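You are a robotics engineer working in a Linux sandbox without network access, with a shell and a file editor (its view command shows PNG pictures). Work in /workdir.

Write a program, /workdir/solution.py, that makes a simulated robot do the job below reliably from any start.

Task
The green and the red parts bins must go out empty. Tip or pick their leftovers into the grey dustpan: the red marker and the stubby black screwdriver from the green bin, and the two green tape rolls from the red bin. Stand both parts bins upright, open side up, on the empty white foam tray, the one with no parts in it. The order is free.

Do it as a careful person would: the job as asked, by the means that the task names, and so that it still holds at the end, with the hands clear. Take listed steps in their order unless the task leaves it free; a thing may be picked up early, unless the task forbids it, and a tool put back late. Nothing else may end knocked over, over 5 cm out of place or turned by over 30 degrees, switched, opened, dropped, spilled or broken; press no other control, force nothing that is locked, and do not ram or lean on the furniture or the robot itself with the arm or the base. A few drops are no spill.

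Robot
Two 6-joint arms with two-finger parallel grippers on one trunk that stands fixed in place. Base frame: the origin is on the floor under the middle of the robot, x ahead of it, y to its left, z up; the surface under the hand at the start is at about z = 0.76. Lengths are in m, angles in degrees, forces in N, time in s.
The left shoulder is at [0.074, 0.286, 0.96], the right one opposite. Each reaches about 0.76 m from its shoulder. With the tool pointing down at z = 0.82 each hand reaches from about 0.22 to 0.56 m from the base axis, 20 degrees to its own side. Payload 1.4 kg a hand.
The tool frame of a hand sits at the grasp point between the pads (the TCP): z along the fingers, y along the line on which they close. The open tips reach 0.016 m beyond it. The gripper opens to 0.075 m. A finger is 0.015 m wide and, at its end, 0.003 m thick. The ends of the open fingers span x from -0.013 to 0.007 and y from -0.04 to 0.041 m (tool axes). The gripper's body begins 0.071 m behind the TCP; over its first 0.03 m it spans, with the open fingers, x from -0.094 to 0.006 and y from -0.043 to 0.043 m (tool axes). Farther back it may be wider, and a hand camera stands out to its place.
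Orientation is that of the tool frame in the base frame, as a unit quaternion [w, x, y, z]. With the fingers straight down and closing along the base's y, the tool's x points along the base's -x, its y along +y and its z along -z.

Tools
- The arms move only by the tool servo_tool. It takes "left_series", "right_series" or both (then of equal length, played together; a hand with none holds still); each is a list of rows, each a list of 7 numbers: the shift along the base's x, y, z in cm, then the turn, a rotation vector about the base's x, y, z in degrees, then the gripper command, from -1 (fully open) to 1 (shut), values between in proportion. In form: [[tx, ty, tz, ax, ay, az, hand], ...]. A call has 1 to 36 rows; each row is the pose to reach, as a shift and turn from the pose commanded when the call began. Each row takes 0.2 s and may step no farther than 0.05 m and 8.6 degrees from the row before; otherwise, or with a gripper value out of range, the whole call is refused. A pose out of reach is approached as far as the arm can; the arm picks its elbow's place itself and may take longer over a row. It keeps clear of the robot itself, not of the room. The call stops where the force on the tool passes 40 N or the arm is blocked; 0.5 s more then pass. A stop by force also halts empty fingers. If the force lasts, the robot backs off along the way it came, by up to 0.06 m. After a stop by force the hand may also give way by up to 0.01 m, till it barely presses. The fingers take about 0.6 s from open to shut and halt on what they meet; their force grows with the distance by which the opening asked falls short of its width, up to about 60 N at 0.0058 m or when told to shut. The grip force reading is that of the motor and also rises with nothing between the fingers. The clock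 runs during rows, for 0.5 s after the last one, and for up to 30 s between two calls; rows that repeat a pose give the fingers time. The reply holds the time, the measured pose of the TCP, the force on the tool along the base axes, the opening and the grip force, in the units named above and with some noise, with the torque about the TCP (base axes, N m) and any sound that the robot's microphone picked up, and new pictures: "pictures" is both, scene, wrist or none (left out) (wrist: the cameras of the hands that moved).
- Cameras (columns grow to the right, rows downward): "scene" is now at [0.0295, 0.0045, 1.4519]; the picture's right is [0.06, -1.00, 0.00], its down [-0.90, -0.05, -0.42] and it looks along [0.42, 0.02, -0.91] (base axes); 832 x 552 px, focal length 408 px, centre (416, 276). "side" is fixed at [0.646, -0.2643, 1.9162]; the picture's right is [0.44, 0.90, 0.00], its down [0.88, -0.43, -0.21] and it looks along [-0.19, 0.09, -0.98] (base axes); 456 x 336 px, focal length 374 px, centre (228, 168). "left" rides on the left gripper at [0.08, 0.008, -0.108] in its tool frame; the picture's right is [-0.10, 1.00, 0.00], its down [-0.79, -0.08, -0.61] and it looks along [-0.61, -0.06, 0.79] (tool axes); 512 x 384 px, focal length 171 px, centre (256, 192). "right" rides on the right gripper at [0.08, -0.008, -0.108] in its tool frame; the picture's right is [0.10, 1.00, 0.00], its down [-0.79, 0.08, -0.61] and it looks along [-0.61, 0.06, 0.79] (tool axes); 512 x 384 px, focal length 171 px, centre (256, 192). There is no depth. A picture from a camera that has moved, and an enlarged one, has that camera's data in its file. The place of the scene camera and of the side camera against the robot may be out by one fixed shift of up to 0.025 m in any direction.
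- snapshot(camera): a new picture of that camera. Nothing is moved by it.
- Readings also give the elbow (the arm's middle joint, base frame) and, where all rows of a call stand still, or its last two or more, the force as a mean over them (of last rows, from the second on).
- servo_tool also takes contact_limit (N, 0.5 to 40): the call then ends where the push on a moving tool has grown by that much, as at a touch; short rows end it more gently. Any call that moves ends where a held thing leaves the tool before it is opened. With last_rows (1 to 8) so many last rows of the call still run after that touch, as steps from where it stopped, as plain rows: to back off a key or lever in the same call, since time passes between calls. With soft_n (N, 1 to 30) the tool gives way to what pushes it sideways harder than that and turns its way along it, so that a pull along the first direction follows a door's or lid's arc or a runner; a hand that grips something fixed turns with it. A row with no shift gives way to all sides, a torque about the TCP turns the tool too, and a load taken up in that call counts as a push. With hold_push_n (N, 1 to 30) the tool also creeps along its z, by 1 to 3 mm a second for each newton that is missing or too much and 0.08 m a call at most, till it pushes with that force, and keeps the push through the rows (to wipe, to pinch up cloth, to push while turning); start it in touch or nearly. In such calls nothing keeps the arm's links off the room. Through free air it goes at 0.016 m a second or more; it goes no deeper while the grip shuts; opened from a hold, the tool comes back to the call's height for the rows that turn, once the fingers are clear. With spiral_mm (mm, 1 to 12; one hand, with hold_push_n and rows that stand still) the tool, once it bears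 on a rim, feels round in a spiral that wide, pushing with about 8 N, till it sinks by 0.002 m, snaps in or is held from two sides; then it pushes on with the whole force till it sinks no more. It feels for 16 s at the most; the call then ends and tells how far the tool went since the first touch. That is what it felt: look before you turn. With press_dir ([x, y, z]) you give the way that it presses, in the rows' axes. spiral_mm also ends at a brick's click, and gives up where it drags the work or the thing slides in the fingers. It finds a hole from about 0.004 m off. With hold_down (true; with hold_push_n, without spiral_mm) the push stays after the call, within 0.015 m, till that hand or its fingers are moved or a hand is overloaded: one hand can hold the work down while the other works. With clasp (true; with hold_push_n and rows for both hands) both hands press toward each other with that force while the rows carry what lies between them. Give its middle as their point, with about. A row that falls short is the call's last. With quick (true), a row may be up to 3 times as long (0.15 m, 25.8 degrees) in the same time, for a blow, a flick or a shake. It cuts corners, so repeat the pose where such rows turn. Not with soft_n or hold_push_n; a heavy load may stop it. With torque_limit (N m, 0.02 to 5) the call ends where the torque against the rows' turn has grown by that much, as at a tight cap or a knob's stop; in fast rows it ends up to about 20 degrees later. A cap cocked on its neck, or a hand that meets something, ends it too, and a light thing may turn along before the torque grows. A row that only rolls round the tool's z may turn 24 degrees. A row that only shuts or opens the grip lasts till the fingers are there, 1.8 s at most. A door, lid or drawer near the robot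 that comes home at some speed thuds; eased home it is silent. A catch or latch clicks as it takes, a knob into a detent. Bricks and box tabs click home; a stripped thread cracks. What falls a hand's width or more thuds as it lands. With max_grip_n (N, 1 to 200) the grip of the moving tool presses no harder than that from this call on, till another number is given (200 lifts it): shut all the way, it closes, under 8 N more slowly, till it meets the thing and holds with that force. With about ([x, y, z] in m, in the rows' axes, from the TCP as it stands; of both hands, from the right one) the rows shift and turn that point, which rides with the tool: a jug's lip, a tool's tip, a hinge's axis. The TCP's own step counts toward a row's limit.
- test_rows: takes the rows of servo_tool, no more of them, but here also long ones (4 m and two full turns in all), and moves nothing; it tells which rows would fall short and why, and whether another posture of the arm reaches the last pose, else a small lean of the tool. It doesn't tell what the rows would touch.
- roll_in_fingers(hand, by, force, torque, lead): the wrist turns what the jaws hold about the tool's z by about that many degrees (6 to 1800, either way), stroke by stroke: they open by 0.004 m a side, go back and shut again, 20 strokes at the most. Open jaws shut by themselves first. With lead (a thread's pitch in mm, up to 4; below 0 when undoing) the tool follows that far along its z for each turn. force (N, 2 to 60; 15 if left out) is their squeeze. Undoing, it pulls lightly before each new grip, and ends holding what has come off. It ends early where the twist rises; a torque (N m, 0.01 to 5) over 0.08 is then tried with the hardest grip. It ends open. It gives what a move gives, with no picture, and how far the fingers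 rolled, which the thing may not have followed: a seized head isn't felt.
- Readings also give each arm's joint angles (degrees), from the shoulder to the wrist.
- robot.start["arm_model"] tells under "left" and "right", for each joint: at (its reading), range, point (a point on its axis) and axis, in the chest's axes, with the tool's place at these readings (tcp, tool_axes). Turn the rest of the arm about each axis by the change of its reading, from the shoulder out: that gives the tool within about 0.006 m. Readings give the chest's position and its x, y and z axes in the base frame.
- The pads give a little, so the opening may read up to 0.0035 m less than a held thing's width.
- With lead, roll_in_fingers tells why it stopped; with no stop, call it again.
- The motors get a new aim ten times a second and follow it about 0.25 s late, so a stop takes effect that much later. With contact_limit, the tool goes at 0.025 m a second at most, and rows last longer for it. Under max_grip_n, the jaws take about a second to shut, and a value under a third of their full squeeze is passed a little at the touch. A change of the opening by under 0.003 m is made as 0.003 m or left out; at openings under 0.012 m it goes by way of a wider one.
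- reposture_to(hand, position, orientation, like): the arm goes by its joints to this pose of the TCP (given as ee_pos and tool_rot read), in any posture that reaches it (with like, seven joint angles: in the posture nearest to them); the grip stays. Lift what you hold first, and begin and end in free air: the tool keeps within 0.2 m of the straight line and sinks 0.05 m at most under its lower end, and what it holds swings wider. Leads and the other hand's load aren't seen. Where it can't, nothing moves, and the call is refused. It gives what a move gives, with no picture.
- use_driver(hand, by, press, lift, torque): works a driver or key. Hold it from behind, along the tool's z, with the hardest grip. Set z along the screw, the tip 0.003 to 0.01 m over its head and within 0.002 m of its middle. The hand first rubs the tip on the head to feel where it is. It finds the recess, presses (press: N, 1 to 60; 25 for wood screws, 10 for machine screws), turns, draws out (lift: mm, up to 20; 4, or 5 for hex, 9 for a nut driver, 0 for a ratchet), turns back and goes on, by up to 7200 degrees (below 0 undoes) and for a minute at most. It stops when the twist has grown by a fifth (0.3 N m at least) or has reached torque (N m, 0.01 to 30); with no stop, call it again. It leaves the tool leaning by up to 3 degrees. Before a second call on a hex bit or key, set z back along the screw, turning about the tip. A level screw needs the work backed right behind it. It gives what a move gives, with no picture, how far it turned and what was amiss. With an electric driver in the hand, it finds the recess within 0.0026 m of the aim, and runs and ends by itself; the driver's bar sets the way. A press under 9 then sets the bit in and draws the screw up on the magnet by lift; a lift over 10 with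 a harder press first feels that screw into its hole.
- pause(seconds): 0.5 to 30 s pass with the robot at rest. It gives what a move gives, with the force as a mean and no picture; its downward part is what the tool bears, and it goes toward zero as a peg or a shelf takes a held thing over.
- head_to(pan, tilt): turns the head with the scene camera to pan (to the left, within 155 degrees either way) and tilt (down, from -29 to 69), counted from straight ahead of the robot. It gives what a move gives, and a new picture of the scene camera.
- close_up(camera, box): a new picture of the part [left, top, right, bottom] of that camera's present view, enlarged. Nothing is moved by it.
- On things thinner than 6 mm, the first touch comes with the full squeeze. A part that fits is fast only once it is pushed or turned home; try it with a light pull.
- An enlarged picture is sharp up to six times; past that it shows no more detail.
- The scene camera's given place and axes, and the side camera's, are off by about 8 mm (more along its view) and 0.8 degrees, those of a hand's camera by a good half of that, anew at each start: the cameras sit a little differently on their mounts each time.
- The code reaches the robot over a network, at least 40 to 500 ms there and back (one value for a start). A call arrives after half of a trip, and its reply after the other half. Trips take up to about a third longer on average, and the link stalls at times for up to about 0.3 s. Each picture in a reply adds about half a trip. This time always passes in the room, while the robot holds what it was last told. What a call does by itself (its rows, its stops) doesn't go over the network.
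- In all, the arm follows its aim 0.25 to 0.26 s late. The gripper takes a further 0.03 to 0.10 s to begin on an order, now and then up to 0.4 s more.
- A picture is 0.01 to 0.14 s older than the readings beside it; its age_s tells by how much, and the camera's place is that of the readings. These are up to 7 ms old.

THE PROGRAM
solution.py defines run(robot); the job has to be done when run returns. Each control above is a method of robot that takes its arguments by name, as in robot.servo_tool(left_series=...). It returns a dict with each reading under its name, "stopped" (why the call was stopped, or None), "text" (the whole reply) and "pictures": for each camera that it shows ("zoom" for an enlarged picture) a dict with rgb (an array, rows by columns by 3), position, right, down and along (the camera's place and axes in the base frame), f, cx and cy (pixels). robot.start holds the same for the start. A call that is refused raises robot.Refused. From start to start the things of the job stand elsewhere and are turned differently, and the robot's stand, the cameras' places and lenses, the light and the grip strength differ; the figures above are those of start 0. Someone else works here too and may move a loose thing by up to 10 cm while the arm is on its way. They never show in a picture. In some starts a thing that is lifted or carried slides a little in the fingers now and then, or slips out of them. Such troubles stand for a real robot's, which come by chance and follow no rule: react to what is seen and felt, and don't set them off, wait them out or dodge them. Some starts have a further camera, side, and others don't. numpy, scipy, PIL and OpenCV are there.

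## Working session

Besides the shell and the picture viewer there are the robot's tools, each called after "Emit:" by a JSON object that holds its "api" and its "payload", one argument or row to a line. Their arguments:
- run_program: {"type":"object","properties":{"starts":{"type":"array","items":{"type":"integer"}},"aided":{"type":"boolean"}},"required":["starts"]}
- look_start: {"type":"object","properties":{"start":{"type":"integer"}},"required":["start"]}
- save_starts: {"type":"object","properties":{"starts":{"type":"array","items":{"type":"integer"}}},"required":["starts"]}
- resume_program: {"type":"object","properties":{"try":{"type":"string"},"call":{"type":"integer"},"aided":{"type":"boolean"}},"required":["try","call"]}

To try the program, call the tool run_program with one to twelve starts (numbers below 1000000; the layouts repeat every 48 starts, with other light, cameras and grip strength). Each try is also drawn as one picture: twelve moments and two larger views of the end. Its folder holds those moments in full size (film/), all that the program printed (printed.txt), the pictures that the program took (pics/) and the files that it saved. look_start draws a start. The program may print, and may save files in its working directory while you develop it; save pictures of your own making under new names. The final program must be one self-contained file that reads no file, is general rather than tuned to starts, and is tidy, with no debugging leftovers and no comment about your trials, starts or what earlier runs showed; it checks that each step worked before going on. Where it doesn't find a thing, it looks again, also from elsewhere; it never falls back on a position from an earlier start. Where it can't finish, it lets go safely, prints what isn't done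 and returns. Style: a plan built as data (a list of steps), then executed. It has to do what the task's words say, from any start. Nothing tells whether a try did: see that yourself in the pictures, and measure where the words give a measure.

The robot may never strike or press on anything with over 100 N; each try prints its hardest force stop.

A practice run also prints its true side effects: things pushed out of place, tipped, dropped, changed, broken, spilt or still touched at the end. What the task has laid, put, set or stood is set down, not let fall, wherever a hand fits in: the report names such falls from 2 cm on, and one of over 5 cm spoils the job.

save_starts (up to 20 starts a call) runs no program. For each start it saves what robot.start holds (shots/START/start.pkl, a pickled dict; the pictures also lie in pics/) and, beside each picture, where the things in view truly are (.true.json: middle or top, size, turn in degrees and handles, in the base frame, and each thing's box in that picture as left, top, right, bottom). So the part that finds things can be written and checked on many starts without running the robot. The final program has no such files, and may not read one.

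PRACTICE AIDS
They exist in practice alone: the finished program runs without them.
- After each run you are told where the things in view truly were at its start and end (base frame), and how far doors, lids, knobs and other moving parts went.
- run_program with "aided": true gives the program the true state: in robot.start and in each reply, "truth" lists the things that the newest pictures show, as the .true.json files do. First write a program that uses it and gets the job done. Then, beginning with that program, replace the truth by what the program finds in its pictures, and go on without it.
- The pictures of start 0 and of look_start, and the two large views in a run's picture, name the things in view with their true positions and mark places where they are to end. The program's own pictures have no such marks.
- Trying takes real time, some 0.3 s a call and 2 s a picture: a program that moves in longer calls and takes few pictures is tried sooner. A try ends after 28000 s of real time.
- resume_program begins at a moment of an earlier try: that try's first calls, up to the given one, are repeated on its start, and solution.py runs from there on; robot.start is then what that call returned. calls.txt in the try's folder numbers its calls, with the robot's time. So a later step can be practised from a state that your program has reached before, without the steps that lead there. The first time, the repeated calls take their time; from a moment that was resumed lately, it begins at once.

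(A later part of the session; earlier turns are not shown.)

```bash
cd /workdir; cat build.sh; wc -l src/*.py; cat src/a_geom.py src/b_view.py
```

```text
#!/bin/bash
# ./build.sh -> dev build with logging;  ./build.sh final -> clean build
cd /workdir; cat src/[a-y]_*.py | grep -v '# DEV$' > core.py
if [ "$1" = final ]; then cp core.py solution.py; else cat src/[a-z]_*.py > solution.py; fi
python3 -m py_compile solution.py && rm -rf __pycache__
  204 src/a_geom.py
  316 src/b_view.py
  225 src/c_kin.py
  272 src/d_plan.py
  420 src/e_job.py
   75 src/z_dev.py
 1512 total
from collections import namedtuple

import cv2
import numpy as np
from scipy.spatial.transform import Rotation

BENCH = 0.76
UP = np.array([0.0, 0.0, 1.0])
DOWN = np.diag([-1.0, 1.0, -1.0])


# ---------------------------------------------------------------- geometry

def turn(vector):
    """The rotation matrix of a rotation vector in degrees."""
    return Rotation.from_rotvec(vector, degrees=True).as_matrix()


def turn_vector(matrix):
    return Rotation.from_matrix(matrix).as_rotvec(degrees=True)


def ramp(value, low, high):
    return np.clip((value - low) / (high - low), 0, 1)


def wrap(angle, period=360):
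    return (angle + period / 2) % period - period / 2


class Pose:
    """A frame (or an array of frames): its origin, and its axes as the columns of a matrix."""

    def __init__(self, pos=(0, 0, 0), rot=np.eye(3)):
        self.pos, self.rot = np.array(pos, float), np.array(rot, float)

    @staticmethod
    def flat(x, y, z, yaw):
        return Pose(np.stack(np.broadcast_arrays(x, y, z), -1), turn(np.multiply.outer(yaw, UP)))

    def __getitem__(self, index):
        return Pose(self.pos[index], self.rot[index])

    def __matmul__(self, other):
        return Pose(self.pos + (self.rot @ other.pos[..., None])[..., 0], self.rot @ other.rot)

    def inverse(self):
        back = np.swapaxes(self.rot, -1, -2)
        return Pose(-(back @ self.pos[..., None])[..., 0], back)

    def put(self, points):
        return np.asarray(points) @ np.swapaxes(self.rot, -1, -2) + (self.pos if self.pos.ndim == 1 else self.pos[:, None])

    def local(self, points):
        return (np.asarray(points) - self.pos) @ self.rot

    def moved(self, shift=(0, 0, 0), by=(0, 0, 0)):
        return Pose(self.pos + shift, turn(by) @ self.rot)

    def at_height(self, z):
        return Pose(self.pos * [1, 1, 0] + np.multiply.outer(z, UP), self.rot)

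    def toward(self, other, part):
        return self.moved(np.multiply.outer(part, other.pos - self.pos),
                          np.multiply.outer(part, turn_vector(other.rot @ self.rot.T)))

    def gap(self, other):
        return np.linalg.norm(other.pos - self.pos), np.linalg.norm(turn_vector(other.rot @ self.rot.T))

    @property
    def yaw(self):
        return np.degrees(np.arctan2(self.rot[..., 1, 0], self.rot[..., 0, 0]))

    @property
    def tilt(self):
        return np.degrees(np.arccos(np.clip(self.rot[..., 2, 2], -1, 1)))


def combinations(*choices):
    """Every combination of the choices, as one array for each."""
    return [grid.ravel() for grid in np.meshgrid(*choices, indexing="ij")]


def rounded(half_x, half_y, radius, z):
    """The corner points of a level rectangle with rounded corners."""
    return np.array([(sx * (half_x - radius * (1 - np.cos(a))), sy * (half_y - radius * (1 - np.sin(a))), z)
                     for sx in (1, -1) for sy in (1, -1) for a in np.radians([0, 45, 90])])


def block(xs, ys, zs):
    return np.array([(x, y, z) for x in xs for y in ys for z in zs], float)


def both_sides(solid):
    return [np.array(solid, float), np.array(solid, float) * [1, -1, 1]]


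def patch(xs, ys, step=0.003):
    """Points that fill a level rectangle."""
    return block(*[np.linspace(a, b, int(round((b - a) / step)) + 1) for a, b in (xs, ys)], [0])


def rings(*radii):
    angles = np.radians(np.arange(0, 360, 15))
    return np.vstack([np.c_[r * np.cos(angles), r * np.sin(angles), 0 * angles] for r in radii])


def beside(xs, y):
    return both_sides(patch(xs, (y, y)))


# ---------------------------------------------------------------- the shapes of the things

BIN_LENGTH, BIN_WIDTH, BIN_HEIGHT, BIN_SILL, BIN_WALL = 0.1175, 0.075, 0.125, 0.069, 0.003


def bin_solids():
    """A parts bin as convex solids; its x points to the low front wall."""
    def ring(z, inset=0.0):
        draft = 1 - z / BIN_HEIGHT
        return rounded(BIN_LENGTH - 0.003 * draft - inset, BIN_WIDTH - 0.003 * draft - inset, 0.006 - inset, z)

    wall = np.vstack([ring(z, inset) for z in (BIN_SILL, BIN_HEIGHT) for inset in (0, BIN_WALL)])
    x, y = wall[:, 0], wall[:, 1]
    stub = np.vstack([wall[(x > 0) & (y > 0)], block([0.1145, 0.1168], [0.062], [BIN_SILL, BIN_HEIGHT])])
    return [np.vstack([ring(0), ring(BIN_SILL)]), wall[x < 0], *both_sides(wall[y > 0]), *both_sides(stub)]


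def pan_solids():
    """The dustpan as convex solids; its x points from the handle to the lip."""
    side = [(x, y, z) for y in (0.119, 0.1225) for x, z in ((-0.043, 0), (-0.043, 0.049), (0.007, 0.049), (0.161, 0))]
    return [block([-0.043, 0.1715], [-0.1205, 0.1205], [0, 0.002]), *both_sides(side),
            block([-0.043, -0.04], [-0.1225, 0.1225], [0, 0.049]),
            np.vstack([rings(0.011)[:, [2, 0, 1]] + [x, 0, 0.051] for x in (-0.167, -0.04)])]


SOLIDS = {"bin": bin_solids(), "pan": pan_solids(), "bench": [block([0, 0.35], [-0.25, 0.55], [0])],
          "tray": [np.vstack([rounded(0.181, 0.197, 0.012, z) for z in (0, 0.028)])]}
SOLIDS["fingertips"] = both_sides([(0.006, 0.0375, 0.016), (-0.006, 0.0375, 0.016), (0.006, 0.0385, 0.016),
                                   (-0.006, 0.0385, 0.016), (0.006, 0.0375, -0.03), (-0.044, 0.0375, -0.03),
                                   (0.006, 0.0515, -0.03)])

# Cuts through a finger: place along the tool's z, far end along its x, thickness.
FINGER = [(0.016, -0.007, 0.002), (-0.01, -0.03, 0.009), (-0.033, -0.058, 0.016), (-0.046, -0.091, 0.025),
          (-0.064, -0.091, 0.025)]


def gripper_solids(opening):
    """The fingers and the body of a gripper in its tool frame."""
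    cuts = [block([0.007, far], [opening / 2, opening / 2 + thick], [z]) for z, far, thick in FINGER]
    fingers = [solid for pair in zip(cuts, cuts[1:]) for solid in both_sides(np.vstack(pair))]
    return fingers + [block([-0.093, 0.006], [-0.044, 0.044], [-0.056, -0.1]),
                      block([-0.078, -0.013], [-0.03, 0.03], [-0.085, -0.2])]


def camera_solids(hand):
    """The hand camera and its stalk in the tool frame."""
    y = 0.008 if hand == "left" else -0.008
    return [Pose([0.08, y, -0.108], turn([0, -37.6, 0])).put(block([-0.011, 0.011], [-0.0125, 0.0125], [-0.021, 0])),
            block([-0.015, 0.075], [y - 0.008, y + 0.008], [-0.124, -0.115])]


# What stands up from each thing, as boxes (x, y and z limits), and its inner floor (x and y limits, height).
WALLS = {
    "bin": [((-0.1175, 0.1175), (0.0705, 0.076), (0, 0.125)), ((-0.1175, 0.1175), (-0.076, -0.0705), (0, 0.125)),
            ((-0.1175, -0.1115), (-0.075, 0.075), (0, 0.125)), ((-0.1175, -0.108), (-0.07, 0.07), (0.1, 0.115)),
            ((0.1115, 0.1175), (-0.075, 0.075), (0, BIN_SILL)),
            ((0.113, 0.1175), (0.062, 0.075), (0, 0.125)), ((0.113, 0.1175), (-0.075, -0.062), (0, 0.125))],
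    "pan": [((-0.043, -0.04), (-0.1225, 0.1225), (0, 0.049)), ((-0.04, -0.028), (-0.12, 0.12), (0.04, 0.049)),
            ((-0.171, -0.035), (-0.011, 0.011), (0.036, 0.064))] +
           [((x0, x1), ys, (0, z)) for x0, x1, z in ((-0.043, 0.045, 0.049), (0.045, 0.1, 0.037), (0.1, 0.161, 0.019))
            for ys in ((0.119, 0.1225), (-0.1225, -0.119))],
    "tray": [((-0.181, 0.181), ys, (0, 0.028)) for ys in ((0.18, 0.197), (-0.197, -0.18))] +
            [(xs, (-0.197, 0.197), (0, 0.028)) for xs in ((0.165, 0.181), (-0.181, -0.165))]}
FLOORS = {"bin": ((-0.1115, 0.1115), (-0.069, 0.069), 0.004), "pan": ((-0.04, 0.127), (-0.119, 0.119), 0.003),
          "tray": ((-0.165, 0.165), (-0.18, 0.18), 0.02), "bench": ((0.0, 0.35), (-0.25, 0.55), 0.0)}
WORK_AREA = ((0.2, 0.75), (-0.7, 0.65))


# The leftovers. Each has its number, its body as boxes, the height of its middle and that at which it is seen, a mark
# (a point and its colour) and its looks: colour, points that have it, groups of points that don't, and a weight.
LEFTOVERS = {
    "tape": dict(
        count=2, middle=0.009, height=0.019, mark=((0.025, 0, 0), "green"), turns=range(0, 360, 90),
        body=[((-0.031, 0.031), (-0.016, 0.016), (0, 0.019)), ((-0.016, 0.016), (-0.031, 0.031), (0, 0.019)),
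              ((-0.024, 0.024), (-0.024, 0.024), (0, 0.019))],
        looks=[("green", rings(0.0225, 0.026), [rings(0.011, 0.0155)], 0.65),
               ("green", rings(0.025, 0.028), [rings(0.04, 0.045)], 0.35)]),
    "marker": dict(
        count=1, middle=0.009, height=0.009, mark=((0.047, 0, 0), "red"), turns=range(0, 360, 8),
        body=[((-0.0675, 0.0675), (-0.009, 0.009), (0, 0.018))],
        looks=[("red", np.vstack([patch((0.031, 0.064), (-0.006, 0.006)), patch((-0.064, -0.061), (-0.004, 0.004))]),
                [*beside((0.031, 0.064), 0.015), patch((0.073, 0.079), (-0.006, 0.006)),
                 patch((0.006, 0.018), (-0.006, 0.006))], 0.5),
               ("white", patch((-0.05, 0.02), (-0.005, 0.005)), [patch((0.031, 0.049), (-0.006, 0.006))], 0.25),
               ("white", patch((-0.05, 0.02), (-0.006, 0.006)), [np.vstack(beside((-0.05, 0.02), 0.014))], 0.25)]),
    "screwdriver": dict(
        count=1, middle=0.0165, height=0.0165, mark=((-0.024, 0, 0), "black"), turns=range(0, 360, 8),
        body=[((-0.0475, 0.002), (-0.018, 0.018), (0, 0.034)), ((0, 0.0475), (-0.003, 0.003), (0, 0.02))],
        looks=[("black", patch((-0.044, -0.004), (-0.012, 0.012)),
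                [*beside((-0.044, -0.002), 0.024), patch((-0.057, -0.057), (-0.015, 0.015)),
                 np.vstack(beside((0.01, 0.013), 0.01) + beside((0.01, 0.013), 0.015))], 0.8),
               ("black", patch((0.034, 0.046), (-0.001, 0.001), 0.002), [np.vstack(beside((0.034, 0.046), 0.008))], 0.1),
               ("grey", patch((0.008, 0.046), (-0.001, 0.001), 0.002), [np.vstack(beside((0.012, 0.046), 0.008))], 0.1)])}


# ---------------------------------------------------------------- pictures

def white_balance(rgb):
    """Gains that make the brightest colourless parts of a picture neutral."""
    pixels = cv2.GaussianBlur(rgb, (0, 0), 1.0).reshape(-1, 3).astype(np.float32) + 1
    gains = np.ones(3, np.float32)
    for limit in (0.4, 0.2, 0.1):
        even = pixels * gains
        plain = pixels[(np.ptp(even, axis=1) < limit * even.max(1)) & (pixels.max(1) < 245)]
        bright = np.median(plain[plain.sum(1) >= np.percentile(plain.sum(1), 93)], axis=0)
        gains = bright.mean() / bright
    return gains


class View:
    """A picture, the pose of its camera, and how well each pixel matches the colours that matter."""

    def __init__(self, picture, gains):
        axes = np.array([picture[name] for name in ("right", "down", "along")]).T
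        self.pose = Pose(picture["position"], Rotation.from_matrix(axes).as_matrix())
        self.f, self.centre = picture["f"], np.array([picture["cx"], picture["cy"]]) - 0.5
        self.rgb = cv2.GaussianBlur(picture["rgb"].astype(np.float32) * (gains / 255).astype(np.float32), (0, 0), 0.7)
        self.shape = self.rgb.shape[:2]
        self.hidden = np.zeros(self.shape, np.float32)
        hue, sat, value = cv2.split(cv2.cvtColor(self.rgb, cv2.COLOR_RGB2HSV))
        value = value / np.percentile(value, 99)
        chroma = sat * value / (value + 0.02)
        grey = 1 - ramp(chroma, 0.17, 0.32)
        self.colour = {
            "red": ramp(chroma, 0.3, 0.48) * ramp(abs(wrap(hue - 2)), 26, 14),
            "green": ramp(chroma, 0.16, 0.3) * ramp(hue, 70, 90) * ramp(hue, 156, 140),
            "bench": ramp(chroma, 0.2, 0.35) * ramp(hue, 140, 156) * ramp(hue, 215, 200),
            "grey": grey,
            "white": grey * ramp(value, 0.25, 0.42),
            "black": (1 - ramp(chroma, 0.22, 0.38)) * ramp(value, 0.42, 0.3)}

    def pixels(self, points):
        local = self.pose.local(points)
        return local[..., :2] / np.maximum(local[..., 2:], 1e-3) * self.f + self.centre

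    @staticmethod
    def read(image, pixels, outside=0.0):
        grid = np.clip(pixels, -9, 2e4).astype(np.float32).reshape(-1, 2)
        rows = np.vstack([grid, np.zeros((1000 - len(grid) % 1000, 2), np.float32)]).reshape(-1, 1000, 2)
        found = cv2.remap(image, rows, None, cv2.INTER_LINEAR, borderValue=outside)
        return found.reshape(-1, *image.shape[2:])[:len(grid)].reshape(pixels.shape[:-1] + image.shape[2:])

    def hulls(self, solids):
        """The outline of each convex solid, in pixels and in the camera's frame."""
        near = 0.012
        for solid in solids:
            local = self.pose.local(solid)
            front, back = local[local[:, 2] > near], local[local[:, 2] <= near]
            if len(front) < 3:
                continue
            part = (front[:, None, 2:] - near) / (front[:, None, 2:] - back[None, :, 2:])
            local = np.vstack([front, (front[:, None] + part * (back[None] - front[:, None])).reshape(-1, 3)])
            pixels = local[:, :2] / local[:, 2:] * self.f + self.centre
            order = cv2.convexHull(pixels.astype(np.float32), returnPoints=False)[:, 0]
            yield pixels[order], local[order]

    def cover(self, solids, grow=0):
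        """The pixels that these solids cover."""
        mask = np.zeros(self.shape, np.uint8)
        for pixels, _ in self.hulls(solids):
            cv2.fillConvexPoly(mask, np.round(pixels * 8).astype(np.int32), 1, shift=3)
        if grow:
            mask = cv2.dilate(mask, cv2.getStructuringElement(cv2.MORPH_ELLIPSE, (2 * grow + 1,) * 2))
        return mask.astype(np.float32)

    def outline(self, solids, step=5.0):
        """Points on the silhouette of these solids, and its outward normals in the picture."""
        points, normals = [np.zeros((0, 3))], [np.zeros((0, 2))]
        for pixels, local in self.hulls(solids):
            edges = np.roll(pixels, -1, axis=0) - pixels
            for i, length in enumerate(np.linalg.norm(edges, axis=1)):
                a, b = local[i], local[(i + 1) % len(local)]
                if length > step:
                    part = (np.arange(int(length / step))[:, None] + 0.5) / int(length / step)
                    points.append(((1 - part) * a / a[2] + part * b / b[2]) / ((1 - part) / a[2] + part / b[2]))
                    normals.append(np.tile([edges[i, 1] / length, -edges[i, 0] / length], (len(part), 1)))
        points, normals = self.pose.put(np.vstack(points)), np.vstack(normals)
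        pixels = self.pixels(points)
        keep = (self.read(self.cover(solids), pixels + 2 * normals, 1.0) < 0.3) & \
               (self.read(self.hidden, pixels, 1.0) < 0.3)
        return points[keep], normals[keep]

    def edge_offsets(self, colour, points, normals, reach):
        """How far along each normal the colour ends, and whether it clearly does."""
        steps = np.arange(-reach - 3, reach + 4)
        lines = self.pixels(points)[:, None] + steps[None, :, None] * normals[:, None]
        level, hidden = self.read(self.colour[colour], lines), self.read(self.hidden, lines, 1.0)
        count, rows = 2 * reach + 1, np.arange(len(points))
        fall = sum(level[:, k:k + count] - level[:, 4 + k:4 + k + count] for k in range(3)) / 3
        fall *= sum(hidden[:, k:k + count] for k in (0, 3, 6)) < 0.3
        best = np.argmax(fall - 0.25 * abs(steps[3:-3]) / reach, axis=1)
        near = level[rows[:, None], best[:, None] + np.arange(7)]
        drops = np.maximum(near[:, :-1] - near[:, 1:], 0) ** 2 + 1e-6
        return best - reach + drops @ np.arange(-2.5, 3) / drops.sum(1), fall[rows, best] > 0.35


class Thing:
    """A bin, the dustpan or the tray."""

    def __init__(self, name, kind, colour, pose=None):
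        self.name, self.kind, self.colour, self.pose = name, kind, colour, pose
        self.match, self.seen = 0.0, 0
        body = np.vstack(SOLIDS[kind][:4])
        self.box = np.c_[body.min(0), body.max(0)]

    def solids(self):
        return [self.pose.put(solid) for solid in SOLIDS[self.kind]]

    def walls(self):
        return [(self.pose, box) for box in WALLS.get(self.kind, [])]

    def holds(self, point, margin=0.0):
        """Whether a point lies over this thing's inner floor."""
        local = self.pose.local(point)
        return all(low + margin <= value <= high - margin for value, (low, high) in zip(local, FLOORS[self.kind][:2]))


def walls_of(things):
    return [wall for thing in things for wall in thing.walls()]


def in_sight(eyes, points, walls):
    """For each eye and each point, whether none of the walls stands between them."""
    clear = np.ones((len(eyes), len(points)), bool)
    for frame, box in walls:
        start = frame.local(eyes)[:, None]
        way = frame.local(points) - start + 1e-9
        ends = np.stack([(limit - start) / way for limit in np.transpose(box)])
        enter, leave = ends.min(0).max(-1), ends.max(0).min(-1)
        clear &= (enter >= leave) | (enter > 0.98) | (leave < 0)
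    return clear


def visible_outline(view, thing, others):
    points, normals = view.outline(thing.solids())
    boxes = [(other.pose, other.box + [-0.003, 0.003]) for other in others if other is not thing]
    keep = in_sight(view.pose.pos[None], points, boxes)[0]
    return points[keep], normals[keep]


def align(view, things, camera_play, plays, reaches, pivot=None):
    """Fit the silhouettes of the things to the picture by moving them and the camera.

    A play is the expected error of a pose: three shifts (m) and three turns (degrees). The camera turns about
    the pivot. The reaches are the search distances in pixels, one for each round.
    """
    pivot = Pose(view.pose.pos if pivot is None else pivot)
    mount, firsts = pivot.inverse() @ view.pose, [pivot] + [thing.pose for thing in things]
    play = np.concatenate([camera_play, *plays]).astype(float)
    state = np.zeros(len(play))
    for reach in reaches:
        rows, misses = [np.zeros((0, len(play)))], [np.zeros(0)]
        for k, thing in enumerate(things, 1):
            points, normals = visible_outline(view, thing, things)
            thing.seen, thing.match = len(points), 0.0
            if len(points) == 0:
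                continue
            miss, clear = view.edge_offsets(thing.colour, points, normals, reach)
            thing.match = np.mean(clear & (abs(miss) < 2))
            points, normals, local = points[clear], normals[clear], view.pose.local(points[clear])
            slope = np.c_[normals, -np.sum(normals * local[:, :2], axis=1) / local[:, 2]] * view.f / local[:, 2:]
            slope = slope @ view.pose.rot.T
            row = np.zeros((len(points), len(play)))
            row[:, :6] = -np.c_[slope, np.radians(np.cross(points - pivot.pos - state[:3] * play[:3], slope))]
            row[:, 6 * k:6 * k + 6] = np.c_[slope, np.radians(np.cross(points - thing.pose.pos, slope))]
            rows.append(row * play)
            misses.append(miss[clear])
        rows, misses, change = np.vstack(rows), np.concatenate(misses), np.zeros(len(play))
        for width in (reach / 2, reach / 4, reach / 6):
            weight = 1 / (1 + ((misses - rows @ change) / max(width, 0.8)) ** 2) / (1 + reach / 3) ** 2
            change = np.linalg.solve(rows.T @ (rows * weight[:, None]) + np.eye(len(play)),
                                     rows.T @ (weight * misses) - state)
        state += change
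        poses = [first.moved(move[:3], move[3:]) for first, move in zip(firsts, (state * play).reshape(-1, 6))]
        view.pose = poses[0] @ mount
        for thing, pose in zip(things, poses[1:]):
            thing.pose = pose


LEVEL = np.array([1, 1, 0, 0, 0, 1])


def outline_match(view, thing, others):
    """How much of a thing's visible silhouette the picture bears out."""
    points, normals = visible_outline(view, thing, others)
    if len(points) < 30:
        return 0.0
    miss, clear = view.edge_offsets(thing.colour, points, normals, 3)
    return np.mean(clear * ramp(abs(miss), 3, 0.5))


def bench_edge(view):
    """How far ahead of the robot the bench begins."""
    xs = np.arange(0.1, 0.6, 0.002)
    lines = block(xs, np.arange(-0.6, 0.6, 0.01), [BENCH]).reshape(len(xs), -1, 3)
    share = view.read(view.colour["bench"], view.pixels(lines)).mean(1)
    return xs[np.argmax(share > 0.15)]


def search(view, thing, others, height):
    """Look for a thing all over the bench: the likeliest blobs of its colour, then its silhouette in every turn."""
    cell, (xs, ys) = 0.005, WORK_AREA
    grid = block(np.arange(xs[0] - 0.2, xs[1] + 0.3, cell), np.arange(ys[0] - 0.3, ys[1] + 0.3, cell), [0])
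    grid = grid.reshape(len(np.unique(grid[:, 0])), -1, 3)
    middle, half = thing.box.mean(1), np.ptp(thing.box, axis=1) / 2
    plan = view.read(view.colour[thing.colour] * (1 - view.hidden), view.pixels(grid + UP * (BENCH + middle[2])))
    inner, outer = (int(2 * size / cell) | 1 for size in (half[:2].min(), half[:2].max() + 0.04))
    blobs = 1.6 * cv2.blur(plan, (inner, inner)) - cv2.blur(plan, (outer, outer))
    blobs[(grid[..., 0] < xs[0]) | (grid[..., 0] > xs[1]) | (grid[..., 1] < ys[0]) | (grid[..., 1] > ys[1])] = -1
    best = (-1, None)
    for _ in range(3):
        centre = grid[np.unravel_index(np.argmax(blobs), blobs.shape)]
        blobs[np.linalg.norm(grid - centre, axis=2) < 0.1] = -1
        for yaw in range(-90, 90 if thing.kind == "tray" else 270, 30):
            pose = Pose.flat(*centre[:2], height(centre), yaw)
            trial = Thing(thing.name, thing.kind, thing.colour, pose.moved(-pose.rot @ (middle * [1, 1, 0])))
            align(view, [trial], np.zeros(6), [[0.05, 0.05, 0.01, 0, 0, 30]], [20, 16, 12, 8, 5, 3, 3])
            best = max(best, (outline_match(view, trial, others), trial.pose), key=lambda pair: pair[0])
        if best[0] > 0.65:
            break
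    return best


def floor_in_view(view, home, things):
    """The pixels that show a thing's floor, or what lies on it."""
    xs, ys, floor = FLOORS[home.kind]
    walls = view.cover([pose.put(block(*box)) for pose, box in walls_of(things)], 1)
    return view.cover([home.pose.put(block(xs, ys, [floor]))]) * (1 - np.maximum(view.hidden, walls))


SEEN = 0.45


class Leftover:
    """A leftover, the thing that it lies on or in, its pose in that thing's frame, and how clearly it was seen there."""

    def __init__(self, kind, home, local, score):
        self.kind, self.home, self.local, self.score = kind, home, local, score

    @property
    def pose(self):
        return self.home.pose @ self.local

    @property
    def in_pan(self):
        return self.home.kind == "pan" and self.home.holds(self.pose.pos)

    def walls(self):
        return [(self.pose, box) for box in LEFTOVERS[self.kind]["body"]]

    def distance(self, other):
        return np.linalg.norm(self.pose.pos - other.pose.pos)

    def part_shown(self, view, things):
        """How much of it would have to show in this picture."""
        model = LEFTOVERS[self.kind]
        points = self.pose.put(model["looks"][0][1] + UP * model["height"])
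        return view.read(floor_in_view(view, self.home, things), view.pixels(points)).mean()


def spot(view, kind, home, things):
    """The leftovers of one kind that a picture shows on or in a thing."""
    model, (xs, ys, floor) = LEFTOVERS[kind], FLOORS[home.kind]
    plane = home.pose @ Pose(UP * (floor + model["height"]))
    shown = floor_in_view(view, home, things)
    layers = {name: np.dstack([view.colour[name] * shown, shown]) for name, *_ in model["looks"]}

    def placed(points, centres, yaws):
        return centres[:, None] + np.einsum("nij,pj->npi", turn(yaws[:, None] * UP), points)

    def sample(name, *placing):
        return view.read(layers[name], view.pixels(plane.put(placed(*placing)))).mean(1).T

    def rate(centres, yaws):
        score, seen = 0, 0
        for name, inside, outsides, weight in model["looks"]:
            hit, part = sample(name, inside, centres, yaws)
            spills = [(spill + 0.02) / (rim + 0.08) for spill, rim in (sample(name, side, centres, yaws) for side in outsides)]
            score += weight * (1.1 * hit / (part + 0.1) - (np.mean(spills, axis=0) + np.max(spills, axis=0)) / 2)
            seen += weight * part
        return score * ramp(seen, 0.15, 0.45)

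    marks, (mark, colour) = patch(xs, ys, 0.004), model["mark"]
    marks = marks[view.read(layers[colour], view.pixels(plane.put(marks)))[:, 0] > 0.5]
    if colour == home.colour or len(marks) == 0:
        return []
    yaws = np.tile(np.array(model["turns"], float), len(marks))
    marks = np.repeat(marks, len(model["turns"]), axis=0)
    centres = marks - turn(yaws[:, None] * UP) @ mark
    body = placed(np.vstack([block(*box) for box in model["body"]]), centres, yaws)
    ahead = 9 if home.kind == "pan" else xs[1]
    fits = np.all((body > [xs[0] - 0.008, ys[0] - 0.008, -9]) & (body < [ahead + 0.008, ys[1] + 0.008, 9]), axis=(1, 2))
    scores = np.zeros(len(yaws))
    for part in np.array_split(np.flatnonzero(fits), fits.sum() // 5000 + 1) if fits.any() else []:
        scores[part] = rate(centres[part], yaws[part])
    found = []
    while scores.max() > 0.3 and len(found) <= model["count"]:
        centre, yaw = centres[np.argmax(scores)], yaws[np.argmax(scores)]
        for span in (0.004, 0.002):
            steps = np.linspace(-span, span, 7)
            near = block(steps, steps, [0] if kind == "tape" else steps * 2000)
            score = rate(centre + near * [1, 1, 0], yaw + near[:, 2])
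            weight = np.exp((score - score.max()) / 0.01)
            shift = weight @ near / weight.sum()
            centre, yaw = centre + shift * [1, 1, 0], yaw + shift[2]
        scores[np.linalg.norm(centres - centre, axis=1) < 0.05] = 0
        scores[np.linalg.norm(marks - centre - turn(yaw * UP) @ mark, axis=1) < 0.03] *= kind == "tape"
        found.append(Leftover(kind, home, Pose.flat(*centre[:2], floor, yaw * (kind != "tape")), score.max()))
    return [item for item in found if item.score > SEEN]
```

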